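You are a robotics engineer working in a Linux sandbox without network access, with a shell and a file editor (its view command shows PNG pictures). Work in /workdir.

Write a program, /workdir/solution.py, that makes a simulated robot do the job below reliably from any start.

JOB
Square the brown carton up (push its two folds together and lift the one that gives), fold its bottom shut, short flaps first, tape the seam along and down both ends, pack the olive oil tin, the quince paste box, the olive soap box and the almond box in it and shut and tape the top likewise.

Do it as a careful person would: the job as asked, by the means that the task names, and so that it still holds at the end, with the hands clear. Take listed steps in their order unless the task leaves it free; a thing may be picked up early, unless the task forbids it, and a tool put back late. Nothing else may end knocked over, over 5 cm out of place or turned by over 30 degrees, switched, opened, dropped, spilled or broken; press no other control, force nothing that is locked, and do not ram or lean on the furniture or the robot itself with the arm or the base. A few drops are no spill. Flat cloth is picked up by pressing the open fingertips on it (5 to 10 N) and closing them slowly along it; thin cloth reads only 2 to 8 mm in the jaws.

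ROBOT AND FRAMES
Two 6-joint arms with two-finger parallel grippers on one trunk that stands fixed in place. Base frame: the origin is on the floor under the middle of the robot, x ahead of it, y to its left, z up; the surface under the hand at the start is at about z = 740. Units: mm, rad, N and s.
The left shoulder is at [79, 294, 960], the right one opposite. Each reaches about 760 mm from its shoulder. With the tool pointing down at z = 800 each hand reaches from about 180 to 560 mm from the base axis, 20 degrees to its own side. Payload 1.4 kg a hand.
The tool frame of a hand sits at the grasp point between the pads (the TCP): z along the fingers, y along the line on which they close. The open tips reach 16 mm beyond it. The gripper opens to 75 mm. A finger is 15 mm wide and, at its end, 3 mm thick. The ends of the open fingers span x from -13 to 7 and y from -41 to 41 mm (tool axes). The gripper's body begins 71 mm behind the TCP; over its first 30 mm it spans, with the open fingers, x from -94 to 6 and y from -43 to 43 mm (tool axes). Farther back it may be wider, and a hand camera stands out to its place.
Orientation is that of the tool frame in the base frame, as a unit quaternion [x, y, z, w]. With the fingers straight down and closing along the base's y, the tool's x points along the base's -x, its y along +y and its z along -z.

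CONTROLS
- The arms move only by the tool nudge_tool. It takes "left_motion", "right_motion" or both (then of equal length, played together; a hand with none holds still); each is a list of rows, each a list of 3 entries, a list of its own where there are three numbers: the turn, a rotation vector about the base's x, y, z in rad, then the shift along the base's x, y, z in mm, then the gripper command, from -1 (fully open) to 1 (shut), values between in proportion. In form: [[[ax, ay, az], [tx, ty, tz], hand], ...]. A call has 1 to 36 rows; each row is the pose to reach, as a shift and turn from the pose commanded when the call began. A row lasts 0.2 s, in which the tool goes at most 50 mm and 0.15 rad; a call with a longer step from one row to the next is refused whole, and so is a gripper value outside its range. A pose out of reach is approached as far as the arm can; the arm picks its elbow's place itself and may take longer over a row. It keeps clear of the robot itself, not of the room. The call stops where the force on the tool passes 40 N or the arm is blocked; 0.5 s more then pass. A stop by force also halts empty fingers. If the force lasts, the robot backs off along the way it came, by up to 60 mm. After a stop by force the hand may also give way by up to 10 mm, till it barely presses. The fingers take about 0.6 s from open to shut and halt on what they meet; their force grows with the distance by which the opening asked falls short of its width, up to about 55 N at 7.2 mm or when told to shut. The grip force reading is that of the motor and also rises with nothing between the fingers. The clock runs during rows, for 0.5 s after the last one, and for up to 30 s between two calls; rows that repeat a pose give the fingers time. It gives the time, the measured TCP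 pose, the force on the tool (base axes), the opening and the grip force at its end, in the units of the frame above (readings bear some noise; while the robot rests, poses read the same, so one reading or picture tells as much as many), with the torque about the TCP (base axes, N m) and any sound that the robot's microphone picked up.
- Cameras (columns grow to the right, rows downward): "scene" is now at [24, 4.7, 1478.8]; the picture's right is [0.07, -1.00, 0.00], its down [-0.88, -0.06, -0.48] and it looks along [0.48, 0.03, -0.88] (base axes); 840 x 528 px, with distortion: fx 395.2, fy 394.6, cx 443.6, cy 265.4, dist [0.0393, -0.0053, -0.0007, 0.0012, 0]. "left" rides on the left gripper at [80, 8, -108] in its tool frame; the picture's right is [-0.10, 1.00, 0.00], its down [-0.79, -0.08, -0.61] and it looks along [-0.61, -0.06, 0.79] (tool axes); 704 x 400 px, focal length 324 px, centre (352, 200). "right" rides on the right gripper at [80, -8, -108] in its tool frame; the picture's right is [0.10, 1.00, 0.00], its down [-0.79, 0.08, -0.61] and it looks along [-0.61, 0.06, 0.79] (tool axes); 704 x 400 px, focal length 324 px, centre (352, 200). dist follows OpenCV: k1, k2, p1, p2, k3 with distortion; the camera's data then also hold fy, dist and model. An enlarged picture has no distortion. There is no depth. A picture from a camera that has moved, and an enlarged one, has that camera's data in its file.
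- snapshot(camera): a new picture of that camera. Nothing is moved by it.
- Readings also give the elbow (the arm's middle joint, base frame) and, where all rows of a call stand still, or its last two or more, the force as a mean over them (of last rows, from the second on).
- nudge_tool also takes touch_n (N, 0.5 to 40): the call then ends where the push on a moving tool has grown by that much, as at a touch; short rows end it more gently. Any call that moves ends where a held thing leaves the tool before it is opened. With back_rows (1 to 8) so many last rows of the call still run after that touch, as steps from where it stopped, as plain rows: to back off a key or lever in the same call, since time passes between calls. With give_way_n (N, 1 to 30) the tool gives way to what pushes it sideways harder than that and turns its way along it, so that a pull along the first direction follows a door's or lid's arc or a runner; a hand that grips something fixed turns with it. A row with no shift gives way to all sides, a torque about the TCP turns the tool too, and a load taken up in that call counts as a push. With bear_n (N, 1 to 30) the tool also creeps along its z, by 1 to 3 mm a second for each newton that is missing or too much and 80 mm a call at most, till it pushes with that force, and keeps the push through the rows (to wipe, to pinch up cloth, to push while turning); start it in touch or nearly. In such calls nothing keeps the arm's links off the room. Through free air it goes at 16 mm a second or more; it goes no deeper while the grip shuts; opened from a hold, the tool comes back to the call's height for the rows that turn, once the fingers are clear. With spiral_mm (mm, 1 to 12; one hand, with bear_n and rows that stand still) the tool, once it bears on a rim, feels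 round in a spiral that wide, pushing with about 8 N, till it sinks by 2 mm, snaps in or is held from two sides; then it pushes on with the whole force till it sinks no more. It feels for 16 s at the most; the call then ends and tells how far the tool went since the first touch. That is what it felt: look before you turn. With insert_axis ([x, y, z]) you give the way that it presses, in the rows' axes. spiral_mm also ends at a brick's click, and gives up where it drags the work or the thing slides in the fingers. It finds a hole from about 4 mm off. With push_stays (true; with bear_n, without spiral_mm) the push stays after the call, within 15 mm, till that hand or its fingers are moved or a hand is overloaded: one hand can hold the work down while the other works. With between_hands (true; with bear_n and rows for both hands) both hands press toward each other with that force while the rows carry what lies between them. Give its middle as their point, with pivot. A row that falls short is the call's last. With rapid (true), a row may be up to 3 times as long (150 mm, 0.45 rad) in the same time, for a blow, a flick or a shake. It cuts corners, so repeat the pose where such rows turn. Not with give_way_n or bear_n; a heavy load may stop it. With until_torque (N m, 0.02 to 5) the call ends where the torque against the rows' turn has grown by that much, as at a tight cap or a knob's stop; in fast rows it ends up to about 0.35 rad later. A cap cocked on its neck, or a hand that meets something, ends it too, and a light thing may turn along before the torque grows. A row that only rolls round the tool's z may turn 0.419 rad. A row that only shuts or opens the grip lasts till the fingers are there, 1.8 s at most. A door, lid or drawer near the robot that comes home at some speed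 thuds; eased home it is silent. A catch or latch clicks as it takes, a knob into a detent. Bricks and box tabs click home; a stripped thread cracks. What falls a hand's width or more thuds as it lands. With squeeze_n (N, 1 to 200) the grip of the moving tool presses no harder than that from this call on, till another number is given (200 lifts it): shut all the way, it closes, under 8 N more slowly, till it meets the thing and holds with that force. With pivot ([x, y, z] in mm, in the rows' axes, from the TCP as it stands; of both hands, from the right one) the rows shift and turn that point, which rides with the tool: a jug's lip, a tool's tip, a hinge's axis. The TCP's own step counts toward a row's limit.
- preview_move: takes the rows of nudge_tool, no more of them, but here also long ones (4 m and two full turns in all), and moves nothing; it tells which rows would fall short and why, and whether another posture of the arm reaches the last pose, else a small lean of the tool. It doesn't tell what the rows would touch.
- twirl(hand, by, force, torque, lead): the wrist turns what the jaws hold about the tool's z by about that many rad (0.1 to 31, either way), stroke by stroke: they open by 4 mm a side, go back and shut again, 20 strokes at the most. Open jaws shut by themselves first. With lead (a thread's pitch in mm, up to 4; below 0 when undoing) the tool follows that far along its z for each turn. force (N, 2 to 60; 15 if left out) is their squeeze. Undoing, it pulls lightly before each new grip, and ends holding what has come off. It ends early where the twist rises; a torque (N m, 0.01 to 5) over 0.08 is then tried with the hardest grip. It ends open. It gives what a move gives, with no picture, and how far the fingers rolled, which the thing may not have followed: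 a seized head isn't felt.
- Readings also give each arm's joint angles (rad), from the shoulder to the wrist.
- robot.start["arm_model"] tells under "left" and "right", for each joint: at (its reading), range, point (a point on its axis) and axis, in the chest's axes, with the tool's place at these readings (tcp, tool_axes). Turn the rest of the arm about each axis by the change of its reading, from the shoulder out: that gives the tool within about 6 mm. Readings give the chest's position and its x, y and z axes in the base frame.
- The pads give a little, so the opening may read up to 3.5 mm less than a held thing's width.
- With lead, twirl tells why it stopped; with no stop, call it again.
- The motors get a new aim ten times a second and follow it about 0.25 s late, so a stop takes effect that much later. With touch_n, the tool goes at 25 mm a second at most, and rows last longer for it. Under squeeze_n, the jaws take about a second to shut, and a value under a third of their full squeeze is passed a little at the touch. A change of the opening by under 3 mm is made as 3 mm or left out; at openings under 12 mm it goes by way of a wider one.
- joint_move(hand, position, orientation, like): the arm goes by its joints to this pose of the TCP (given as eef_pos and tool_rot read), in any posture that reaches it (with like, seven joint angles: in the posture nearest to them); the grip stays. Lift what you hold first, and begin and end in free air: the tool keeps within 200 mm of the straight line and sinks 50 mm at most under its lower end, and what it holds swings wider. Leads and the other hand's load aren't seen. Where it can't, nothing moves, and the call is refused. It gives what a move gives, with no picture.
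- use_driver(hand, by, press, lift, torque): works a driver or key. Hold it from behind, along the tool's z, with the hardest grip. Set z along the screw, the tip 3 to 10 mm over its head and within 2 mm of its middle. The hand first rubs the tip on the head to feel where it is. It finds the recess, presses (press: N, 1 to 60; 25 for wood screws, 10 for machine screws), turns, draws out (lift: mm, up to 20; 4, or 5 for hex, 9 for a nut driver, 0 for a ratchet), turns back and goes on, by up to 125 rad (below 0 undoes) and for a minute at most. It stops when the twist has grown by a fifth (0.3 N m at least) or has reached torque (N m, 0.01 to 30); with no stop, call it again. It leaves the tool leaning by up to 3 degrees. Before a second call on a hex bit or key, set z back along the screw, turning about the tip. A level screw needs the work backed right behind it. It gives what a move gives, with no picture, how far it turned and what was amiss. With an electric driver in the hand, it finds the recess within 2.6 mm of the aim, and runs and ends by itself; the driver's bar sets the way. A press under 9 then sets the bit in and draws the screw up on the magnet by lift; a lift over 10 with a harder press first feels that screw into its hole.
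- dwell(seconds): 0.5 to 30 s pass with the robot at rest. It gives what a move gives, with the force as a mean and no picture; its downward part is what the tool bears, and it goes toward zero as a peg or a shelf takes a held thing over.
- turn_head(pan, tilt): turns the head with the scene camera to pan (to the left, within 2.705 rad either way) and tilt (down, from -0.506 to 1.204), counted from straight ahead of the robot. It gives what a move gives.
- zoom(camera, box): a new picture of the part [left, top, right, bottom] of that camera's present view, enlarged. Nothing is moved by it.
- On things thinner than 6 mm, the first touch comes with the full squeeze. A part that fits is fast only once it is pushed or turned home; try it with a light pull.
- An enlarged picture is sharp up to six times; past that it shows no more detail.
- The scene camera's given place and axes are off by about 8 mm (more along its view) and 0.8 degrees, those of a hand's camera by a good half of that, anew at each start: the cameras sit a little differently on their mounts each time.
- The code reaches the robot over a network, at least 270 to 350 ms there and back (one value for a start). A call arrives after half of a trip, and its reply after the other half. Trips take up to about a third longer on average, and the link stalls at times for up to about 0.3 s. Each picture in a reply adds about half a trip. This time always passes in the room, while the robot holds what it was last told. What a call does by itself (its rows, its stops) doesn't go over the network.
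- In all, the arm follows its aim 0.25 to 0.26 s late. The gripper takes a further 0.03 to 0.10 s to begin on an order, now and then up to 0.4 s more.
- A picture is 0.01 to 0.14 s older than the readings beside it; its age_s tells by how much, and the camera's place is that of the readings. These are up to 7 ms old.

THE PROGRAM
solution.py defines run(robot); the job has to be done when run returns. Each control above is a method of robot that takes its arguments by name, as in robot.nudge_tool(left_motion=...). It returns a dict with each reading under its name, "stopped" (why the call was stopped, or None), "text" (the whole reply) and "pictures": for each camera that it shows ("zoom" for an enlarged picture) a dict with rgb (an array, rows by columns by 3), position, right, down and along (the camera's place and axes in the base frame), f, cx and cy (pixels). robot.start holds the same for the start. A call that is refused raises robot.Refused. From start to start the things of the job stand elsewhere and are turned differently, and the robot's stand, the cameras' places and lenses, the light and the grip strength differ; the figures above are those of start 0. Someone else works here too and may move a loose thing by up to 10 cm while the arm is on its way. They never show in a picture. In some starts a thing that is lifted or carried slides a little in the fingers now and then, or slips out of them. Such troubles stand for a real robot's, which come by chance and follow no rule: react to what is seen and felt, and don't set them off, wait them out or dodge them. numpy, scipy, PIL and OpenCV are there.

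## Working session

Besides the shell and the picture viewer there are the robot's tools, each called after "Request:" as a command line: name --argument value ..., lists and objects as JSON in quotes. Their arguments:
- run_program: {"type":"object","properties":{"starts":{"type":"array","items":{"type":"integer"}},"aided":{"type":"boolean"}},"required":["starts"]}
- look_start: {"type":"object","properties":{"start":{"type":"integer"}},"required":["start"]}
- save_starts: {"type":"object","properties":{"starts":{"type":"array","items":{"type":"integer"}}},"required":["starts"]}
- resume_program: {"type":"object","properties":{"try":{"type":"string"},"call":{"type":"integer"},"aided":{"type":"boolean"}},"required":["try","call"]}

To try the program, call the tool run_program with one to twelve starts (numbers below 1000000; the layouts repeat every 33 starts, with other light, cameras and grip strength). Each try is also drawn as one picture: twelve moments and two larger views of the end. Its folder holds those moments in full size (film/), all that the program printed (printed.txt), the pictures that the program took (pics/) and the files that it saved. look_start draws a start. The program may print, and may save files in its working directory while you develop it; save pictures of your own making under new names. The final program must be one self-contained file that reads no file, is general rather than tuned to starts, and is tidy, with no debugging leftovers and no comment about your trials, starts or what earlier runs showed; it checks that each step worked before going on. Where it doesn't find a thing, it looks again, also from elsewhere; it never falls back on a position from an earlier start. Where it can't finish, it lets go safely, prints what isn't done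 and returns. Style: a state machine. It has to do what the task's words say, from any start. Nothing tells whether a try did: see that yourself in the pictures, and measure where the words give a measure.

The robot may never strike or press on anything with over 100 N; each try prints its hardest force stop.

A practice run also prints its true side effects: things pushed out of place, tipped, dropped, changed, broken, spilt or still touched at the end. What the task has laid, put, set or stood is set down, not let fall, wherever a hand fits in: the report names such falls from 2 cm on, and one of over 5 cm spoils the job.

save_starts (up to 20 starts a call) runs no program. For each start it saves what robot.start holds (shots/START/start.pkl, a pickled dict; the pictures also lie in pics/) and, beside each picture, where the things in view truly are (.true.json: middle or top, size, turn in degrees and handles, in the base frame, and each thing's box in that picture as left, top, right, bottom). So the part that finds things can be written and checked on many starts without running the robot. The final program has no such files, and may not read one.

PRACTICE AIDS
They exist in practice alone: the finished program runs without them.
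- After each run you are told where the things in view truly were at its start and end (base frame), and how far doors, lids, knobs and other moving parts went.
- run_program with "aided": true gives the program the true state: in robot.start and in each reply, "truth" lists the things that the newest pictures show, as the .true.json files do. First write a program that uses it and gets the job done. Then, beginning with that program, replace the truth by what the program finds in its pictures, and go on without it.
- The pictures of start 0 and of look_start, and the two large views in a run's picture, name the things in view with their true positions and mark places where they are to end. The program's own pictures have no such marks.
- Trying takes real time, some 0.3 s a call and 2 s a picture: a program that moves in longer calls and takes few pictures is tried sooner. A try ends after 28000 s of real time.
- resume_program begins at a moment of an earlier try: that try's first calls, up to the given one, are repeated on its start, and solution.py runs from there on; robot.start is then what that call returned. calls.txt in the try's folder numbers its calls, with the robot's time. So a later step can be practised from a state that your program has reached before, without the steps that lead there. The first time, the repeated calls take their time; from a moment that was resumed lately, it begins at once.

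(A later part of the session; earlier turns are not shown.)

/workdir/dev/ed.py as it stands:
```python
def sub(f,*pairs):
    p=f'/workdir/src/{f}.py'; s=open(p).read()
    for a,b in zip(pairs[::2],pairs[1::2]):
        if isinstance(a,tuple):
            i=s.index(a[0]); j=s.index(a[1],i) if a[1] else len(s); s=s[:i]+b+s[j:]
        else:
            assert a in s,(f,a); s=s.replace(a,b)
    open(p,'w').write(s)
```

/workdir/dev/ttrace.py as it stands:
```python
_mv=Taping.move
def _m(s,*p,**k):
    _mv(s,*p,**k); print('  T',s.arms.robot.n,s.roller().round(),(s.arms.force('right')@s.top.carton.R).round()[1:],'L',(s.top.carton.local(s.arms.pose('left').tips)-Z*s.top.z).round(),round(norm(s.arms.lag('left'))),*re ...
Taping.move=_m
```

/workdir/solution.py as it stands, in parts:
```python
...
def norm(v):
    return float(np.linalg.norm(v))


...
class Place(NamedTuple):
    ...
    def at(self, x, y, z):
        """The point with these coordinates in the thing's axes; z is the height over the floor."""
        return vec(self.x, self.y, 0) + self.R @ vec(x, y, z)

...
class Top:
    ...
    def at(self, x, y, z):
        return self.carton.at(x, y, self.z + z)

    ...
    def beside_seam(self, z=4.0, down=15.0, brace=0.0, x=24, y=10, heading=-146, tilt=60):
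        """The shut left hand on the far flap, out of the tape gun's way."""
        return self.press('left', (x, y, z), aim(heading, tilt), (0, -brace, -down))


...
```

```bash
cd /workdir; grep -v ">> .* heard: [a-z, ]*$" runs/123*/log.txt | cut -c1-120 | tr -s ' ' | head -44
```

```text
[160 t0] survey
[160 t0] tape
 carton [425. -75. 55.] err [ 1.9 -2.8 0.2] g0.88 t90 fbf=50 
 gun [ 541. -643. -11.] err [-0.9 0.5 -1. ] g0.79 tilt0 
 roller off [-7.3 -9.1 -0. ] slope 85 tilt 85
 roller err [-5.5 -0.3 5.3] across [-4.6 -3.4 2. ]
 T 178 [ -5. -139. -60.] [-3. -4.] L [-6. 43. 4.] 88
 T 179 [ -5. -120. -65.] [-7. -4.] L [-6. 41. 5.] 79
 T 180 [ -4. -120. -24.] [-3. -6.] L [-6. 41. 5.] 79 rip
 T 181 [ -2. -120. 1.] [-3. -6.] L [-6. 41. 5.] 79 rip
 T 182 [ -3. -131. 25.] [-0. -6.] L [-6. 43. 4.] 88
 T 183 [ -3. -99. 31.] [-3. -2.] L [-6. 43. 4.] 88
 T 184 [ -1. -95. 21.] [-2. 4.] L [-6. 42. 4.] 88 rip
 T 185 [ 2. -59. 21.] [-2. 7.] L [-6. 42. 4.] 88 rip
 >> 186 left hand out of reach, approached as far as the arm can: row 4 (row 4: the arm would meet the other arm; shor
 T 188 [ 6. 82. 16.] [-2. 7.] L [104. 45. 29.] 21 rip rip rip rip
 T 190 [ -2. 119. 17.] [-0. -3.] L [29. 3. 5.] 107 rip
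 T 191 [ -0. 139. 15.] [-3. -5.] L [29. 3. 5.] 107
 T 192 [ 5. 141. 2.] [ 0. -2.] L [29. 3. 5.] 107
 T 193 [ 3. 142. -7.] [ 2. -3.] L [29. 3. 5.] 107
 T 194 [ 1. 142. -14.] [ 3. -3.] L [29. 3. 5.] 107
 >> 195 heard: rip stopped in row 7 (left hand): the arm was blocked (hand on something outside); the commanded pose i
tape: stopped in row 7 (left hand): the arm was blocked (hand on something outside); the commanded pose is now the measu
 ^^^^^^^^^^^^^^^^^^^^^^^^^^^^
ValueError: troubles
```

```bash
cd /workdir; cat > /tmp/e.py <<'E'
import sys; sys.path.insert(0,'/workdir/dev')
from ed import sub
sub('f_moves',"def beside_seam(self, z=4.0, down=15.0,","def beside_seam(self, z=4.0, down=13.0,",
"at(-55, 14, 79, 1,","at(-65, 14, 80, 1,","top.astride(40, 0, y=100),","top.astride(20, 0, y=85), top.astride(40, 0, y=115),",
"            if norm(short) < 4:\n                break\n            lead += self.top","            if norm(short) < 5:\n                break\n            lead += self.top",
"def astride(self, z=4.0, down=16.0,","def astride(self, z=4.0, down=15.5,")
E
python3 /tmp/e.py; TR=3 FIX=0 ./dv; cat dev/ttrace.py >> solution.py; sed -i "s/if l.startswith('    gun')/if l.startswith('  T ') or l.startswith('    gun') and 'BAD' not in l: continue\n    if l.startswith('    gun')/" lg
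```

```text
(no output)
```

Request:
run_program --starts '[38,41,42,43,44,45,46,47]' --aided true

```text
start 38: the program ran to its end; ended at 1974 s after 768 calls; force stops 1, the hardest at 40 N; side effects: parcel gun is still touched; picture: runs/124_start38/film.png
truly, at the start (base frame, mm): brown carton middle [515.0, -195.0, 742.0], turned -118.0 degrees; olive oil tin middle [428.0, 35.0, 759.0], turned 79.0 degrees; brown carton inside top [476.0, -174.0, 818.0], turned -118.0 degrees; quince paste box middle [406.0, 204.0, 756.0], turned 26.0 degrees; olive soap box middle [597.0, 14.0, 755.0], turned 13.0 degrees; almond box middle [547.0, 192.0, 759.0], turned 179.0 degrees; brown carton back bottom flap middle [365.0, -285.0, 751.0], turned to 0.0 degrees (shut 90.0, open 0.0); brown carton front bottom flap middle [437.0, -153.0, 742.0], turned to 0.0 degrees (shut 90.0, open 0.0); brown carton left bottom flap middle [457.0, -124.0, 748.0], turned to 0.0 degrees (shut 90.0, open 0.0); brown carton back wall middle [444.0, -327.0, 751.0], turned to 178.0 degrees (shut 90.0, open 0.0); brown carton left wall middle [532.0, -164.0, 748.0], turned to 2.0 degrees (shut 90.0, open 0.0); brown carton back top flap middle [522.0, -369.0, 751.0], turned to 0.0 degrees (shut 90.0, open 0.0); brown carton front top flap middle [593.0, -237.0, 742.0], turned to 0.0 degrees (shut 90.0, open 0.0); brown carton left top flap middle [606.0, -205.0, 748.0], turned to 0.0 degrees (shut 90.0, open 0.0)
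truly, at the end (base frame, mm): brown carton middle [505.0, -18.0, 792.0], turned -41.0 degrees; olive oil tin middle [436.0, -124.0, 766.0], turned 139.0 degrees; brown carton inside top [454.0, -76.0, 748.0], turned -41.0 degrees; quince paste box middle [493.0, -59.0, 762.0], turned -40.0 degrees; olive soap box middle [467.0, -100.0, 795.0], turned -42.0 degrees; almond box middle [504.0, -56.0, 797.0], turned 139.0 degrees; green tape gun middle [552.0, -163.0, 1082.0], turned -39.0 degrees; brown carton front top flap middle [480.0, -47.0, 843.0], turned to 90.3 degrees (shut 90.0, open 0.0); brown carton left top flap middle [402.0, -29.0, 836.0], turned to 94.4 degrees (shut 90.0, open 0.0); brown carton back top flap middle [434.0, -110.0, 843.0], turned to 90.3 degrees (shut 90.0, open 0.0); brown carton right top flap middle [511.0, -128.0, 839.0], turned to 90.0 degrees (shut 90.0, open 0.0); brown carton front bottom flap middle [480.0, -47.0, 742.0], turned to 90.0 degrees (shut 90.0, open 0.0); brown carton left wall middle [372.0, -5.0, 792.0], turned to 87.4 degrees (shut 90.0, open 0.0); brown carton left bottom flap middle [402.0, -29.0, 745.0], turned to 89.7 degrees (shut 90.0, open 0.0); brown carton right wall middle [541.0, -152.0, 792.0], turned to 87.4 degrees (shut 90.0, open 0.0); brown carton back wall middle [409.0, -138.0, 792.0], turned to 92.6 degrees (shut 90.0, open 0.0)
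truly, parts that move: brown carton back bottom flap turns from 90 (shut) to 0 (open) degrees: 0 at the start, -1.3 to 90.4 on the way, 90 at the end; brown carton front bottom flap turns from 90 (shut) to 0 (open) degrees: 0 at the start, -0.3 to 90.5 on the way, 90 at the end; brown carton left bottom flap turns from 90 (shut) to 0 (open) degrees: 0 at the start, -0.6 to 162.1 on the way, 89.7 at the end; brown carton back wall turns from 90 (shut) to 0 (open) degrees: 178 at the start, 45 to 178 on the way, 92.6 at the end; brown carton left wall turns from 90 (shut) to 0 (open) degrees: 2 at the start, 2 to 135 on the way, 87.4 at the end; brown carton back top flap turns from 90 (shut) to 0 (open) degrees: 0 at the start, -0.6 to 90.4 on the way, 90.3 at the end; brown carton front top flap turns from 90 (shut) to 0 (open) degrees: 0 at the start, -4.2 to 90.3 on the way, 90.3 at the end; brown carton left top flap turns from 90 (shut) to 0 (open) degrees: 0 at the start, 0 to 161.8 on the way, 94.4 at the end

start 41: the program ran to its end; ended at 1801 s after 696 calls; force stops 0; side effects: parcel gun is still touched; picture: runs/124_start41/film.png
truly, at the start (base frame, mm): olive oil tin middle [454.0, 86.0, 759.0], turned -135.0 degrees; brown carton inside top [385.0, -130.0, 818.0], turned -96.0 degrees; quince paste box middle [375.0, 231.0, 756.0], turned 56.0 degrees; olive soap box middle [620.0, 61.0, 755.0], turned -32.0 degrees; almond box middle [635.0, 278.0, 759.0], turned 171.0 degrees; brown carton front bottom flap middle [341.0, -126.0, 742.0], turned to 0.0 degrees (shut 90.0, open 0.0); brown carton left bottom flap middle [349.0, -91.0, 748.0], turned to 0.0 degrees (shut 90.0, open 0.0); brown carton back bottom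 flap middle [327.0, -275.0, 751.0], turned to 0.0 degrees (shut 90.0, open 0.0); brown carton back wall middle [415.0, -284.0, 751.0], turned to 178.0 degrees (shut 90.0, open 0.0); brown carton left wall middle [433.0, -100.0, 748.0], turned to 2.0 degrees (shut 90.0, open 0.0); brown carton front top flap middle [518.0, -143.0, 742.0], turned to 0.0 degrees (shut 90.0, open 0.0); brown carton left top flap middle [518.0, -108.0, 748.0], turned to 0.0 degrees (shut 90.0, open 0.0); brown carton back top flap middle [503.0, -292.0, 751.0], turned to 0.0 degrees (shut 90.0, open 0.0); spindle block middle [450.0, 838.0, 755.0], turned -90.0 degrees; green tape gun middle [583.0, -481.0, 769.0], turned 12.0 degrees
truly, at the end (base frame, mm): brown carton middle [505.0, -12.0, 792.0], turned -41.0 degrees; olive oil tin middle [440.0, -120.0, 765.0], turned 139.0 degrees; quince paste box middle [499.0, -51.0, 762.0], turned -41.0 degrees; olive soap box middle [468.0, -91.0, 793.0], turned -41.0 degrees; green tape gun middle [569.0, -167.0, 1085.0], turned -107.0 degrees; brown carton front top flap middle [479.0, -40.0, 843.0], turned to 90.3 degrees (shut 90.0, open 0.0); brown carton left top flap middle [402.0, -21.0, 836.0], turned to 95.3 degrees (shut 90.0, open 0.0); brown carton right top flap middle [511.0, -121.0, 839.0], turned to 90.0 degrees (shut 90.0, open 0.0); brown carton back top flap middle [433.0, -103.0, 843.0], turned to 90.3 degrees (shut 90.0, open 0.0); brown carton left wall middle [372.0, 2.0, 792.0], turned to 87.4 degrees (shut 90.0, open 0.0); brown carton right wall middle [540.0, -145.0, 792.0], turned to 87.4 degrees (shut 90.0, open 0.0); brown carton back wall middle [408.0, -131.0, 792.0], turned to 92.6 degrees (shut 90.0,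 open 0.0); leaflet middle [856.0, -112.0, 873.0], turned -93.0 degrees
truly, parts that move: brown carton front bottom flap turns from 90 (shut) to 0 (open) degrees: 0 at the start, -3.2 to 90.4 on the way, 90 at the end; brown carton left bottom flap turns from 90 (shut) to 0 (open) degrees: 0 at the start, -2.6 to 162.8 on the way, 91.4 at the end; brown carton back bottom flap turns from 90 (shut) to 0 (open) degrees: 0 at the start, -3.7 to 90.4 on the way, 90 at the end; brown carton back wall turns from 90 (shut) to 0 (open) degrees: 178 at the start, 45 to 178 on the way, 92.6 at the end; brown carton left wall turns from 90 (shut) to 0 (open) degrees: 2 at the start, 2 to 135 on the way, 87.4 at the end; brown carton front top flap turns from 90 (shut) to 0 (open) degrees: 0 at the start, -6.5 to 90.3 on the way, 90.3 at the end; brown carton left top flap turns from 90 (shut) to 0 (open) degrees: 0 at the start, 0 to 163.7 on the way, 95.3 at the end; brown carton back top flap turns from 90 (shut) to 0 (open) degrees: 0 at the start, -4.1 to 90.3 on the way, 90.3 at the end

start 42: the program ran to its end; ended at 1415 s after 542 calls; force stops 0; side effects: none; picture: runs/124_start42/film.png
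truly, at the start (base frame, mm): olive oil tin middle [346.0, -20.0, 759.0], turned -109.0 degrees; brown carton inside top [414.0, -221.0, 818.0], turned -105.0 degrees; quince paste box middle [399.0, 157.0, 756.0], turned -49.0 degrees; olive soap box middle [507.0, -50.0, 755.0], turned -118.0 degrees; almond box middle [582.0, 115.0, 759.0], turned 121.0 degrees; brown carton front bottom flap middle [371.0, -209.0, 742.0], turned to 0.0 degrees (shut 90.0, open 0.0); brown carton back bottom flap middle [333.0, -354.0, 751.0], turned to 0.0 degrees (shut 90.0, open 0.0); brown carton left bottom flap middle [383.0, -176.0, 748.0], turned to 0.0 degrees (shut 90.0, open 0.0); brown carton left wall middle [466.0, -198.0, 748.0], turned to 2.0 degrees (shut 90.0, open 0.0); brown carton back wall middle [419.0, -377.0, 751.0], turned to 178.0 degrees (shut 90.0, open 0.0); brown carton left top flap middle [548.0, -219.0, 748.0], turned to 0.0 degrees (shut 90.0, open 0.0); brown carton front top flap middle [543.0, -254.0, 742.0], turned to 0.0 degrees (shut 90.0, open 0.0); brown carton back top flap middle [505.0, -399.0, 751.0], turned to 0.0 degrees (shut 90.0, open 0.0); spindle block middle [400.0, 738.0, 755.0], turned -90.0 degrees
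truly, at the end (base frame, mm): brown carton middle [518.0, -28.0, 792.0], turned -39.0 degrees; olive oil tin middle [464.0, -144.0, 765.0], turned -39.0 degrees; brown carton inside top [470.0, -88.0, 748.0], turned -39.0 degrees; quince paste box middle [514.0, -75.0, 762.0], turned -34.0 degrees; olive soap box middle [488.0, -115.0, 795.0], turned -37.0 degrees; almond box middle [522.0, -69.0, 798.0], turned 142.0 degrees; green tape gun middle [486.0, -625.0, 769.0], turned 16.0 degrees; spindle block middle [400.0, 738.0, 755.0], turned -90.0 degrees; steel press disc middle [560.0, 746.0, 806.0], turned 0.0 degrees; woven press mat middle [560.0, 798.0, 806.0], turned 0.0 degrees
truly, parts that move: brown carton front bottom flap turns from 90 (shut) to 0 (open) degrees: 0 at the start, 0 to 90.4 on the way, 90 at the end; brown carton back bottom flap turns from 90 (shut) to 0 (open) degrees: 0 at the start, -0.9 to 90.4 on the way, 90 at the end; brown carton left bottom flap turns from 90 (shut) to 0 (open) degrees: 0 at the start, -1.4 to 160.3 on the way, 89.8 at the end; brown carton left wall turns from 90 (shut) to 0 (open) degrees: 2 at the start, 2 to 135 on the way, 87.4 at the end; brown carton back wall turns from 90 (shut) to 0 (open) degrees: 178 at the start, 45 to 178 on the way, 92.6 at the end; brown carton left top flap turns from 90 (shut) to 0 (open) degrees: 0 at the start, 0 to 160.5 on the way, 93.4 at the end; brown carton front top flap turns from 90 (shut) to 0 (open) degrees: 0 at the start, -1.8 to 90.4 on the way, 90.3 at the end; brown carton back top flap turns from 90 (shut) to 0 (open) degrees: 0 at the start, -2 to 90.3 on the way, 90.2 at the end

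start 43: the program ran to its end; ended at 753 s after 311 calls; force stops 0; side effects: none; picture: runs/124_start43/film.png
truly, at the start (base frame, mm): brown carton middle [434.0, -272.0, 742.0], turned -72.0 degrees; olive oil tin middle [327.0, -34.0, 759.0], turned 110.0 degrees; brown carton inside top [391.0, -285.0, 818.0], turned -72.0 degrees; quince paste box middle [420.0, 84.0, 756.0], turned -177.0 degrees; olive soap box middle [444.0, -45.0, 755.0], turned -142.0 degrees; almond box middle [645.0, 124.0, 759.0], turned -169.0 degrees; brown carton left bottom flap middle [342.0, -264.0, 748.0], turned to 0.0 degrees (shut 90.0, open 0.0); brown carton front bottom flap middle [349.0, -299.0, 742.0], turned to 0.0 degrees (shut 90.0, open 0.0); brown carton left wall middle [423.0, -238.0, 748.0], turned to 2.0 degrees (shut 90.0, open 0.0); brown carton back bottom flap middle [395.0, -442.0, 751.0], turned to 0.0 degrees (shut 90.0, open 0.0); brown carton left top flap middle [504.0, -212.0, 748.0], turned to 0.0 degrees (shut 90.0, open 0.0); brown carton back wall middle [480.0, -414.0, 751.0], turned to 178.0 degrees (shut 90.0, open 0.0); brown carton front top flap middle [518.0, -244.0, 742.0], turned to 0.0 degrees (shut 90.0, open 0.0); brown carton back top flap middle [564.0, -387.0, 751.0], turned to 0.0 degrees (shut 90.0, open 0.0); spindle block middle [400.0, 738.0, 755.0], turned -90.0 degrees
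truly, at the end (base frame, mm): brown carton middle [498.0, 31.0, 792.0], turned -89.0 degrees; olive oil tin middle [401.0, 14.0, 766.0], turned 92.0 degrees; brown carton inside top [421.0, 30.0, 748.0], turned -89.0 degrees; quince paste box middle [438.0, 299.0, 756.0], turned -92.0 degrees; olive soap box middle [697.0, 262.0, 755.0], turned -105.0 degrees; almond box middle [557.0, 291.0, 759.0], turned -154.0 degrees; spindle block middle [400.0, 738.0, 755.0], turned -90.0 degrees; steel press disc middle [560.0, 746.0, 806.0], turned 0.0 degrees; green tape gun middle [570.0, -620.0, 769.0], turned 15.0 degrees; brown carton left top flap middle [420.0, 138.0, 877.0], turned to 1.1 degrees (shut 90.0, open 0.0); woven press mat middle [560.0, 798.0, 806.0], turned 0.0 degrees; brown carton left wall middle [419.0, 138.0, 792.0], turned to 87.4 degrees (shut 90.0, open 0.0)
truly, parts that move: brown carton left bottom flap turns from 90 (shut) to 0 (open) degrees: 0 at the start, -1.8 to 162.7 on the way, 89.9 at the end; brown carton front bottom flap turns from 90 (shut) to 0 (open) degrees: 0 at the start, -4.2 to 90.5 on the way, 90.3 at the end; brown carton left wall turns from 90 (shut) to 0 (open) degrees: 2 at the start, 2 to 135 on the way, 87.4 at the end; brown carton back bottom flap turns from 90 (shut) to 0 (open) degrees: 0 at the start, -4.5 to 90.3 on the way, 90.2 at the end; brown carton left top flap turns from 90 (shut) to 0 (open) degrees: 0 at the start, 0 to 1.4 on the way, 1.1 at the end; brown carton back wall turns from 90 (shut) to 0 (open) degrees: 178 at the start, 45 to 178 on the way, 92.6 at the end; brown carton front top flap turns from 90 (shut) to 0 (open) degrees: 0 at the start, -1.1 to 4.8 on the way, 0.3 at the end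; brown carton back top flap turns from 90 (shut) to 0 (open) degrees: 0 at the start, -2.2 to 4 on the way, -1.2 at the end

start 44: the program ran to its end; ended at 173 s after 78 calls; force stops 1, the hardest at 40 N; side effects: none; picture: runs/124_start44/film.png
truly, at the start (base frame, mm): brown carton middle [512.0, -103.0, 742.0], turned -64.0 degrees; olive oil tin middle [465.0, 112.0, 759.0], turned 16.0 degrees; brown carton inside top [472.0, -122.0, 818.0], turned -64.0 degrees; quince paste box middle [529.0, 317.0, 756.0], turned -58.0 degrees; olive soap box middle [742.0, 58.0, 755.0], turned -122.0 degrees; almond box middle [602.0, 164.0, 759.0], turned 173.0 degrees; brown carton left bottom flap middle [421.0, -108.0, 748.0], turned to 0.0 degrees (shut 90.0, open 0.0); brown carton front bottom flap middle [432.0, -142.0, 742.0], turned to 0.0 degrees (shut 90.0, open 0.0); brown carton left wall middle [497.0, -71.0, 748.0], turned to 2.0 degrees (shut 90.0, open 0.0); brown carton back bottom flap middle [498.0, -276.0, 751.0], turned to 0.0 degrees (shut 90.0, open 0.0); brown carton left top flap middle [574.0, -34.0, 748.0], turned to 0.0 degrees (shut 90.0, open 0.0); brown carton front top flap middle [592.0, -64.0, 742.0], turned to 0.0 degrees (shut 90.0, open 0.0); brown carton back wall middle [578.0, -238.0, 751.0], turned to 178.0 degrees (shut 90.0, open 0.0)
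truly, at the end (base frame, mm): brown carton middle [512.0, -103.0, 742.0], turned -64.0 degrees; olive oil tin middle [465.0, 112.0, 759.0], turned 16.0 degrees; brown carton inside top [472.0, -122.0, 818.0], turned -64.0 degrees; quince paste box middle [386.0, 475.0, 756.0], turned 88.0 degrees; olive soap box middle [709.0, 80.0, 766.0], turned -126.0 degrees; almond box middle [515.0, 478.0, 759.0], turned -151.0 degrees; brown carton back bottom flap middle [498.0, -276.0, 751.0], turned to 0.0 degrees (shut 90.0, open 0.0)
truly, parts that move: brown carton left bottom flap turns from 90 (shut) to 0 (open) degrees: 0 at the start, 0 to 0 on the way, 0 at the end; brown carton front bottom flap turns from 90 (shut) to 0 (open) degrees: 0 at the start, 0 to 0 on the way, 0 at the end; brown carton left wall turns from 90 (shut) to 0 (open) degrees: 2 at the start, 2 to 2 on the way, 2 at the end; brown carton back bottom flap turns from 90 (shut) to 0 (open) degrees: 0 at the start, 0 to 0 on the way, 0 at the end; brown carton left top flap turns from 90 (shut) to 0 (open) degrees: 0 at the start, 0 to 0 on the way, 0 at the end; brown carton front top flap turns from 90 (shut) to 0 (open) degrees: 0 at the start, 0 to 0 on the way, 0 at the end; brown carton back wall turns from 90 (shut) to 0 (open) degrees: 178 at the start, 178 to 178 on the way, 178 at the end; brown carton back top flap turns from 90 (shut) to 0 (open) degrees: 0 at the start, 0 to 0 on the way, 0 at the end

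start 45: the program ran to its end; ended at 1228 s after 465 calls; force stops 1, the hardest at 75 N; side effects: none; picture: runs/124_start45/film.png
truly, at the start (base frame, mm): olive oil tin middle [365.0, -101.0, 759.0], turned -162.0 degrees; brown carton inside top [455.0, -275.0, 818.0], turned -90.0 degrees; quince paste box middle [520.0, 137.0, 756.0], turned -130.0 degrees; olive soap box middle [679.0, -47.0, 755.0], turned -175.0 degrees; almond box middle [658.0, 96.0, 759.0], turned 144.0 degrees; brown carton left bottom flap middle [415.0, -240.0, 748.0], turned to 0.0 degrees (shut 90.0, open 0.0); brown carton front bottom flap middle [411.0, -275.0, 742.0], turned to 0.0 degrees (shut 90.0, open 0.0); brown carton back bottom flap middle [411.0, -425.0, 751.0], turned to 0.0 degrees (shut 90.0, open 0.0); brown carton left wall middle [500.0, -240.0, 748.0], turned to 2.0 degrees (shut 90.0, open 0.0); spindle block middle [450.0, 688.0, 755.0], turned -90.0 degrees; brown carton back wall middle [500.0, -425.0, 751.0], turned to 178.0 degrees (shut 90.0, open 0.0); steel press disc middle [610.0, 696.0, 806.0], turned 0.0 degrees; brown carton left top flap middle [585.0, -240.0, 748.0], turned to 0.0 degrees (shut 90.0, open 0.0); brown carton front top flap middle [589.0, -275.0, 742.0], turned to 0.0 degrees (shut 90.0, open 0.0); brown carton back top flap middle [589.0, -425.0, 751.0], turned to 0.0 degrees (shut 90.0, open 0.0); woven press mat middle [610.0, 748.0, 806.0], turned 0.0 degrees
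truly, at the end (base frame, mm): brown carton middle [489.0, 25.0, 792.0], turned -92.0 degrees; quince paste box middle [448.0, 2.0, 762.0], turned 90.0 degrees; olive soap box middle [680.0, 6.0, 766.0], turned 167.0 degrees; almond box middle [557.0, 244.0, 759.0], turned 92.0 degrees; brown carton left top flap middle [415.0, 135.0, 877.0], turned to -0.0 degrees (shut 90.0, open 0.0); brown carton left wall middle [415.0, 135.0, 792.0], turned to 87.4 degrees (shut 90.0, open 0.0); brown carton left bottom flap middle [416.0, 97.0, 746.0], turned to 89.9 degrees (shut 90.0, open 0.0); brown carton back top flap middle [336.0, 23.0, 881.0], turned to -0.0 degrees (shut 90.0, open 0.0); brown carton back wall middle [336.0, 23.0, 792.0], turned to 92.6 degrees (shut 90.0, open 0.0); brown carton front top flap middle [489.0, 25.0, 881.0], turned to 0.9 degrees (shut 90.0, open 0.0); brown carton front bottom flap middle [451.0, 26.0, 742.0], turned to 90.2 degrees (shut 90.0, open 0.0); brown carton right bottom flap middle [409.0, -50.0, 746.0], turned to 89.9 degrees (shut 90.0, open 0.0); brown carton right top flap middle [409.0, -88.0, 877.0], turned to 0.0 degrees (shut 90.0, open 0.0); brown carton right wall middle [409.0, -88.0, 792.0], turned to 87.4 degrees (shut 90.0, open 0.0); green tape gun middle [524.0, -676.0, 769.0], turned 18.0 degrees; spindle block middle [450.0, 688.0, 755.0], turned -90.0 degrees
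truly, parts that move: brown carton left bottom flap turns from 90 (shut) to 0 (open) degrees: 0 at the start, -0.2 to 160.6 on the way, 89.9 at the end; brown carton front bottom flap turns from 90 (shut) to 0 (open) degrees: 0 at the start, 0 to 90.4 on the way, 90.2 at the end; brown carton back bottom flap turns from 90 (shut) to 0 (open) degrees: 0 at the start, -1.4 to 90.4 on the way, 90.2 at the end; brown carton left wall turns from 90 (shut) to 0 (open) degrees: 2 at the start, 2 to 135 on the way, 87.4 at the end; brown carton back wall turns from 90 (shut) to 0 (open) degrees: 178 at the start, 45 to 178 on the way, 92.6 at the end; brown carton left top flap turns from 90 (shut) to 0 (open) degrees: 0 at the start, 0 to 0 on the way, -0 at the end; brown carton front top flap turns from 90 (shut) to 0 (open) degrees: 0 at the start, -1.1 to 3.6 on the way, 0.9 at the end; brown carton back top flap turns from 90 (shut) to 0 (open) degrees: 0 at the start, -0.2 to 4 on the way, -0 at the end

start 46: the program ran to its end; ended at 661 s after 265 calls; force stops 0; side effects: parcel gun is still touched; picture: runs/124_start46/film.png
truly, at the start (base frame, mm): brown carton middle [457.0, -290.0, 742.0], turned -10.0 degrees; olive oil tin middle [421.0, -42.0, 759.0], turned -13.0 degrees; brown carton inside top [450.0, -334.0, 818.0], turned -10.0 degrees; quince paste box middle [428.0, 132.0, 756.0], turned -56.0 degrees; olive soap box middle [635.0, 111.0, 755.0], turned 115.0 degrees; almond box middle [619.0, -86.0, 759.0], turned -66.0 degrees; brown carton left wall middle [423.0, -284.0, 748.0], turned to 2.0 degrees (shut 90.0, open 0.0); brown carton left bottom flap middle [408.0, -367.0, 748.0], turned to 0.0 degrees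 (shut 90.0, open 0.0); brown carton left top flap middle [437.0, -200.0, 748.0], turned to 0.0 degrees (shut 90.0, open 0.0); brown carton front bottom flap middle [442.0, -377.0, 742.0], turned to 0.0 degrees (shut 90.0, open 0.0); brown carton front top flap middle [473.0, -202.0, 742.0], turned to 0.0 degrees (shut 90.0, open 0.0); brown carton back wall middle [605.0, -315.0, 751.0], turned to 178.0 degrees (shut 90.0, open 0.0); brown carton back bottom flap middle [590.0, -403.0, 751.0], turned to 0.0 degrees (shut 90.0, open 0.0); brown carton back top flap middle [620.0, -228.0, 751.0], turned to 0.0 degrees (shut 90.0, open 0.0); brown carton right top flap middle [654.0, -238.0, 744.0], turned to -0.0 degrees (shut 90.0, open 0.0); spindle block middle [450.0, 688.0, 755.0], turned -90.0 degrees
truly, at the end (base frame, mm): brown carton middle [531.0, -769.0, 866.0], turned -79.0 degrees; olive oil tin middle [567.0, 241.0, 759.0], turned 0.0 degrees; quince paste box middle [334.0, 244.0, 756.0], turned -92.0 degrees; olive soap box middle [420.0, 276.0, 755.0], turned 128.0 degrees; almond box middle [691.0, 251.0, 759.0], turned -40.0 degrees; brown carton left bottom flap middle [592.0, -685.0, 910.0], turned to 94.9 degrees (shut 90.0, open 0.0); green tape gun middle [633.0, -673.0, 959.0], turned 18.0 degrees; brown carton front bottom flap middle [569.0, -762.0, 917.0], turned to 90.4 degrees (shut 90.0, open 0.0); brown carton back bottom flap middle [646.0, -753.0, 917.0], turned to 90.3 degrees (shut 90.0, open 0.0); brown carton left wall middle [586.0, -648.0, 866.0], turned to 87.5 degrees (shut 90.0, open 0.0); brown carton back wall middle [683.0, -746.0, 866.0], turned to 92.5 degrees (shut 90.0, open 0.0); brown carton right bottom flap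 middle [623.0, -830.0, 913.0], turned to 90.9 degrees (shut 90.0, open 0.0); brown carton left top flap middle [586.0, -647.0, 781.0], turned to -1.3 degrees (shut 90.0, open 0.0); brown carton right wall middle [629.0, -867.0, 866.0], turned to 87.5 degrees (shut 90.0, open 0.0); brown carton front top flap middle [532.0, -769.0, 778.0], turned to 1.0 degrees (shut 90.0, open 0.0); brown carton back top flap middle [680.0, -747.0, 778.0], turned to 4.8 degrees (shut 90.0, open 0.0)
truly, parts that move: brown carton left wall turns from 90 (shut) to 0 (open) degrees: 2 at the start, 2 to 135 on the way, 87.5 at the end; brown carton left bottom flap turns from 90 (shut) to 0 (open) degrees: 0 at the start, -1.4 to 163.9 on the way, 94.9 at the end; brown carton left top flap turns from 90 (shut) to 0 (open) degrees: 0 at the start, -1.3 to 0.9 on the way, -1.3 at the end; brown carton front bottom flap turns from 90 (shut) to 0 (open) degrees: 0 at the start, -2.1 to 90.5 on the way, 90.4 at the end; brown carton front top flap turns from 90 (shut) to 0 (open) degrees: 0 at the start, -1.9 to 7.2 on the way, 1 at the end; brown carton back wall turns from 90 (shut) to 0 (open) degrees: 178 at the start, 45 to 178 on the way, 92.5 at the end; brown carton back bottom flap turns from 90 (shut) to 0 (open) degrees: 0 at the start, -2.1 to 90.4 on the way, 90.3 at the end; brown carton back top flap turns from 90 (shut) to 0 (open) degrees: 0 at the start, -2.9 to 9.8 on the way, 4.8 at the end

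start 47: the program ran to its end; ended at 567 s after 224 calls; force stops 0; side effects: parcel gun is still touched; picture: runs/124_start47/film.png
truly, at the start (base frame, mm): brown carton middle [400.0, -75.0, 742.0], turned -90.0 degrees; olive oil tin middle [264.0, 101.0, 759.0], turned 86.0 degrees; brown carton inside top [355.0, -75.0, 818.0], turned -90.0 degrees; quince paste box middle [455.0, 331.0, 756.0], turned -35.0 degrees; olive soap box middle [545.0, 126.0, 755.0], turned 119.0 degrees; almond box middle [352.0, 225.0, 759.0], turned -99.0 degrees; brown carton left bottom flap middle [315.0, -40.0, 748.0], turned to 0.0 degrees (shut 90.0, open 0.0); brown carton front bottom flap middle [311.0, -75.0, 742.0], turned to 0.0 degrees (shut 90.0, open 0.0); brown carton left wall middle [400.0, -40.0, 748.0], turned to 2.0 degrees (shut 90.0, open 0.0); brown carton back bottom flap middle [311.0, -225.0, 751.0], turned to 0.0 degrees (shut 90.0, open 0.0); brown carton back wall middle [400.0, -225.0, 751.0], turned to 178.0 degrees (shut 90.0, open 0.0); brown carton left top flap middle [485.0, -40.0, 748.0], turned to 0.0 degrees (shut 90.0, open 0.0); brown carton front top flap middle [489.0, -75.0, 742.0], turned to 0.0 degrees (shut 90.0, open 0.0); brown carton back top flap middle [489.0, -225.0, 751.0], turned to 0.0 degrees (shut 90.0, open 0.0)
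truly, at the end (base frame, mm): brown carton middle [354.0, -133.0, 866.0], turned -36.0 degrees; olive oil tin middle [287.0, 412.0, 759.0], turned -91.0 degrees; brown carton inside top [399.0, -71.0, 911.0], turned -36.0 degrees; quince paste box middle [455.0, 331.0, 756.0], turned -35.0 degrees; olive soap box middle [334.0, 272.0, 755.0], turned 132.0 degrees; almond box middle [416.0, 452.0, 759.0], turned 0.0 degrees; green tape gun middle [539.0, -187.0, 1022.0], turned -134.0 degrees; brown carton right bottom flap middle [462.0, -115.0, 911.0], turned to 93.4 degrees (shut 90.0, open 0.0); brown carton back bottom flap middle [432.0, -38.0, 940.0], turned to 53.3 degrees (shut 90.0, open 0.0); brown carton right wall middle [492.0, -139.0, 866.0], turned to 87.4 degrees (shut 90.0, open 0.0); brown carton front bottom flap middle [372.0, -108.0, 940.0], turned to 53.3 degrees (shut 90.0, open 0.0); brown carton back wall middle [450.0, -13.0, 866.0], turned to 92.6 degrees (shut 90.0, open 0.0); brown carton left bottom flap middle [341.0, -31.0, 910.0], turned to 95.3 degrees (shut 90.0, open 0.0); brown carton right top flap middle [492.0, -139.0, 782.0], turned to 0.0 degrees (shut 90.0, open 0.0); leaflet middle [769.0, -150.0, 873.0], turned -90.0 degrees; brown carton back top flap middle [450.0, -13.0, 778.0], turned to 0.4 degrees (shut 90.0, open 0.0)
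truly, parts that move: brown carton left bottom flap turns from 90 (shut) to 0 (open) degrees: 0 at the start, -0.3 to 164.1 on the way, 95.3 at the end; brown carton front bottom flap turns from 90 (shut) to 0 (open) degrees: 0 at the start, -1.8 to 90.5 on the way, 53.3 at the end; brown carton left wall turns from 90 (shut) to 0 (open) degrees: 2 at the start, 2 to 135 on the way, 87.4 at the end; brown carton back bottom flap turns from 90 (shut) to 0 (open) degrees: 0 at the start, -2.5 to 90.4 on the way, 53.3 at the end; brown carton back wall turns from 90 (shut) to 0 (open) degrees: 178 at the start, 45 to 178 on the way, 92.6 at the end; brown carton left top flap turns from 90 (shut) to 0 (open) degrees: 0 at the start, 0 to 0 on the way, -0 at the end; brown carton front top flap turns from 90 (shut) to 0 (open) degrees: 0 at the start, -2.4 to 4.8 on the way, 1.5 at the end; brown carton back top flap turns from 90 (shut) to 0 (open) degrees: 0 at the start, 0 to 5.7 on the way, 0.4 at the end
```

```bash
cd /workdir; ./lg 124 200 '!!|Not done|BAD|low grade|moved|stopped|leant|check_tape|Done' | sed 's/roller off[^|]*|//; s/>> [0-9]* heard: snap[a-z, ]*/SNAP/g; s/right hand OOR([^|]*|/ROOR|/g; s/left hand OOR([^|]*|/LOOR|/g' | cut -c1-230
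```

```text
== 124_start38
[62] clear | olive soap box [472 291 40] err [-7.9 -4.9 -0.2] g0.00 tilt0 BAD
[149] tape | [431 -66 53] g0.89  | low grade tape gun 0.38 [639.7 -627.4 197.5] |  SNAP| SNAP
[198] check_tape | [437 -69 54] g0.94 [94] 
[200] tape | [437 -69 54] g0.94  | low grade tape gun 0.36 [634.9 -599 202.5] | !! tape: the tape did not take on the right end
[234] check_tape | [408 -59 52] g0.94 [85.8] 
[246] tape | [428 -70 54] g0.94  | low grade tape gun 0.36 [632 -599.5 202.5] |  SNAP
[296] check_tape | [441 -81 57] g0.94 [94] 
[338] pack | [410 25 -2] g0.92 ltf=0  | olive soap box [472 291 40] err [-11 -7.4 -1 ] g0.00 tilt0 BAD | moved! 344
[344] pack | [410 25 -2] g0.92 ltf=0  | olive soap box [472 291 40] err [-11 -7.4 -1 ] g0.00 tilt0 BAD
[361] pack | [410 25 -2] g0.93 ltf=0  | olive soap box [472 291 40] err [-11.7 -7.4 -1 ] g0.00 tilt0 BAD
[378] pack | [414 24 -2] g0.92 ltf=0  | olive soap box [472 291 40] err [-11.7 -7.4 -1 ] g0.00 tilt0 BAD
[455] tape | [454 -76 49] g0.92  | low grade tape gun 0.38 [638.5 -606.5 202.5] |  >> 479 heard: rip, snap, rip | >> 494 heard: rip, snap, rip | SNAP
[504] check_tape | [454 -76 49] g0.98 [83.9] 
[506] tape | [454 -76 49] g0.97  | low grade tape gun 0.38 [639.6 -603.3 201 ] |  >> 529 heard: rip, snap, rip | >> 543 heard: rip, snap, rip | SNAP
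[553] check_tape | [454 -76 49] g0.97 [83.5] 
[555] tape | [454 -76 49] g0.97  | low grade tape gun 0.37 [635.8 -600.2 202.5] |  >> 578 heard: rip, snap, rip | >> 592 heard: rip, snap, rip | SNAP
[602] check_tape | [454 -76 49] g0.97 [83.9] 
[604] tape | [454 -76 49] g0.97  | low grade tape gun 0.36 [629.1 -602.3 202 ] |  >> 627 heard: rip, snap, rip | >> 641 heard: rip, snap, rip | SNAP
[651] check_tape | [454 -76 49] g0.98 [84.2] 
[653] tape | [454 -76 49] g0.97  | low grade tape gun 0.37 [633.3 -603.7 202.5] | >> 667 stopped in row 1 (right hand): the force on the tool passed its limit at 40 N  |!! tape: stopped in row 1 (right hand): the force on the tool
[676] check_tape | [455 -76 49] g0.98 [83.5] 
[679] tape | [455 -76 49] g0.97  | low grade tape gun 0.37 [638.8 -605.2 201.5] |  >> 702 heard: rip, snap, rip | >> 715 heard: rip, snap, rip | SNAP
[725] check_tape | [455 -76 49] g0.97 [83.9] 
[727] tape | [455 -76 49] g0.97  | low grade tape gun 0.37 [631.7 -605.2 201.5] |  >> 750 heard: rip, snap, rip | >> 764 heard: rip, snap, rip | SNAP|Not done: the job stopped at "lay_gun".
== 124_start41
[175] check_tape | [451 -90 57] g0.95 [86.5] fbf=90
[189] turn_over | not side [482 -41 0] g0.94 [404.0, -39.0, 866.0] [481 -38 1] |!! turn_over: the carton is not between the hands
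[200] turn_over | not side [441 -56 14] g0.93 [365.0, -72.0, 866.0] [439 -52 15] |!! turn_over: the carton is not between the hands
[424] check_tape | [450 -72 50] g0.97 [83.5] 
[470] check_tape | [452 -71 50] g0.97 [84.6] 
[518] check_tape | [452 -70 49] g0.97 [85] 
[564] check_tape | [454 -70 49] g0.97 [84.2] 
[610] check_tape | [454 -70 49] g0.97 [94] 
[657] check_tape | [454 -70 49] g0.97 [94] 
[659] tape | [454 -70 49] g0.97  |  >> 678 heard: rip, snap, rip | >> 692 heard: rip, snap, rip | SNAP|Not done: the job stopped at "lay_gun".
== 124_start42
[148] tape | [426 -72 56] g0.88  | !! tape: the tape did not take on the right end
[182] check_tape | [406 -56 51] g0.90 [55.4] 
[247] check_tape | [445 -89 58] g0.94 [85.4] 
[471] check_tape | [456 -76 50] g0.97 [94] 
[523] check_tape | [470 -88 51] g0.97 [84.6] 
[525] tape | [470 -88 51] g0.97  | >> 527 LOOR|!! tape: a pose was out of reach
[533] tape | [470 -88 51] g0.97  | >> 535 LOOR|!! tape: a pose was out of reach |!! ValueError: troubles
== 124_start43
[96] stand | [509 -43 1] err [-1.4 -9.9 -1.2] g0.96 [88] t0 BAD
[108] start_short | [473 -65 12] err [3.4 -7.8 -4.7] g0.79 t90 rbf=-1 BAD
[199] check_tape | [454 -83 56] g0.94 [84.6] 
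[252] pack | [434 12 -3] g0.88 ltf=1 | >> 267 the left forearm leant on something, up to 17 N stopped in row 8 (left hand): the arm was blocked (forearm on something outside); the commande |!! pack: stopped in row 8 (left hand): t
[282] pack | [421 30 1] g0.89 ltf=1  | low grade olive oil tin 0.2 [433.1 301.8 13.5] | low grade olive oil tin 0.42 [696.8 411.1 -1.5] | low grade olive oil tin 0.38 [703.5 410.5 0 ] | low grade olive oil tin 0.4 [670.2 413 1.5] 
[295] pack | [421 30 1] g0.88 ltf=1  | low grade olive oil tin 0.22 [433.1 291.1 -3 ] | low grade olive oil tin 0.43 [700.5 411.8 1.5] | low grade olive oil tin 0.36 [708.5 410.5 -1.5] | low grade olive oil tin 0.39 [661.5 411.1 0
== 124_start44
[36] clear | shift olive soap box drag [742 59 57] [459 369 86] | >> 44 stopped in row 5 (left hand): the arm was blocked  |!! clear: stopped in row 5 (left hand): the arm was blocked 
[50] clear | shift olive soap box drag [742 59 57] [551 311 78] | >> 58 stopped in row 7 (left hand): the force on the tool passed its limit at 40 N  |!! clear: stopped in row 7 (left hand): the force on the tool p
[64] clear | olive soap box [711 79 -126] err [9.2 5.4 0 ] g0.00 tilt90 BAD | shift olive soap box drag [720 84 234] [552 305 253] | olive soap box [711 79 -126] err [8 1.6 -22.5] g0.63 tilt90 BAD | >> 71 stopped in row 4 (left ha
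== 124_start45
[46] clear | olive oil tin [455 271 91] err [-2.7 0.1 6.5] g0.00 tilt0 BAD | shift almond box carry [569 268 156] [555 244 90]
[59] clear | olive oil tin [455 271 91] err [-0.9 0.1 5.8] g0.00 tilt0 BAD | shift olive soap box drag [678 -46 7] [688 241 31]
[71] clear | shift olive soap box drag [678 -45 4] [687 237 28] | >> 80 stopped in row 7 (left hand): the force on the tool passed its limit at 75 N  |!! clear: stopped in row 7 (left hand): the force on the tool p
[86] clear | olive soap box [680 -13 -169] err [-89.2 369.9 -11.8] g0.00 tilt90 BAD
[218] check_tape | [464 -78 57] g0.93 [85.4] 
[230] tape | [426 -76 54] g0.94  | !! tape: the tape did not take on the right end
[261] check_tape | [410 -63 53] g0.94 [94] 
[306] check_tape | [415 -69 55] g0.95 [84.2] 
[359] pack | [410 26 -1] g0.88 ltf=-0  | olive soap box [680 6 167] err [-92 351.2 13 ] g0.00 tilt90 BAD | olive oil tin [455 271 91] err [-7.7 -4.2 2 ] g0.60 tilt0 BAD
[376] pack | [410 26 -1] g0.89 ltf=-0  | olive soap box [680 6 167] err [-90.5 351.5 13 ] g0.00 tilt90 BAD
[393] pack | [412 28 -2] g0.87 ltf=-0  | olive soap box [680 6 167] err [-90.5 351.5 13 ] g0.00 tilt90 BAD | shift olive soap box drag [590 358 0] [348 277 -11] | olive soap box [680 6 167] err [-91.4 348.8 13 ] g0.56 tilt90 BAD
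[405] pack | [412 28 -2] g0.87 ltf=-0  | olive soap box [680 6 167] err [-89.2 351.5 13 ] g0.00 tilt90 BAD | shift olive soap box drag [591 358 0] [350 278 -11] | olive soap box [680 6 167] err [-93.9 349 12.2] g0.56 tilt90 BAD
[417] pack | [412 28 -2] g0.87 ltf=-0  | olive soap box [680 6 167] err [-89.2 350.9 12.2] g0.00 tilt90 BAD | shift olive soap box drag [591 357 -1] [351 279 -11] | olive soap box [680 6 167] err [-93.2 349 13 ] g0.56 tilt90 BAD
[429] pack | [412 28 -2] g0.87 ltf=-0  | olive soap box [680 6 167] err [-89.2 350.9 11.5] g0.00 tilt90 BAD | shift olive soap box drag [591 357 -2] [352 281 -11] | olive soap box [680 6 167] err [-93.9 349 12.2] g0.56 tilt90 BAD
[441] pack | [412 28 -2] g0.87 ltf=-0  | olive soap box [680 6 167] err [-89.2 350.9 12.2] g0.00 tilt90 BAD | shift olive soap box drag [591 357 -1] [347 279 -11] | olive soap box [680 6 167] err [-93.2 349 13 ] g0.56 tilt90 BAD
[453] pack | [412 28 -2] g0.87 ltf=-0  | olive soap box [680 6 167] err [-92.4 350.2 10 ] g0.00 tilt90 BAD | shift olive soap box drag [588 356 -3] [349 281 -13] | olive soap box [680 6 167] err [-93.5 348.8 13 ] g0.55 tilt90 BAD
[465] pack |!! ValueError: loop
== 124_start46
[203] check_tape | [430 -82 56] g0.95 [94] 
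[205] tape | [430 -82 56] g0.95  |  >> 238 LOOR| >> 246 stopped in row 7 (left hand): the arm was blocked  |!! tape: stopped in row 7 (left hand): th
[250] lay_gun | >> 251 ROOR| >> 252 ROOR| >> 254 stopped in row 10 (right hand): the arm was blocked; the commanded pose is now the measured one |!! la
[258] lay_gun | >> 260 stopped in row 10 (right hand): the arm was blocked; the commanded pose is now the measured one |!! lay_gun: stopped in row 10 (right hand): the arm was blocked |!! ValueError: troubles
== 124_start47
[129] tape | [424 -77 55] g0.89 fbf=49 | !! tape: the tape did not take on the right end
[164] check_tape | [384 -23 35] g0.87 [53.9] 
[176] tape | [424 -78 56] g0.89 fbf=53 |!! tape: the tape gun is not between the fingers
[193] tape | [420 -79 56] g0.89 fbf=53 | !! tape: the tape did not take on the right end |!! ValueError: troubles
```

```bash
cd /workdir && ls && wc -l src/*.py && ls runs | tail -12
```

```text
__pycache__
cm
dev
dv
lg
m.png
m1.png
m2.png
mk
mk.sh
montage.py
pics
pm
runs
sh
shots
solution.py
src
start0
zc
zs
  346 src/a_base.py
   60 src/b_pic.py
  349 src/c_find.py
   93 src/d_eyes.py
  157 src/e_plan.py
  573 src/f_moves.py
  393 src/g_job.py
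   11 src/x_cal.py
  101 src/z_dev.py
 2083 total
120_start34
121_start35
122_start35
123_start35
124_start38
124_start41
124_start42
124_start43
124_start44
124_start45
124_start46
124_start47
```

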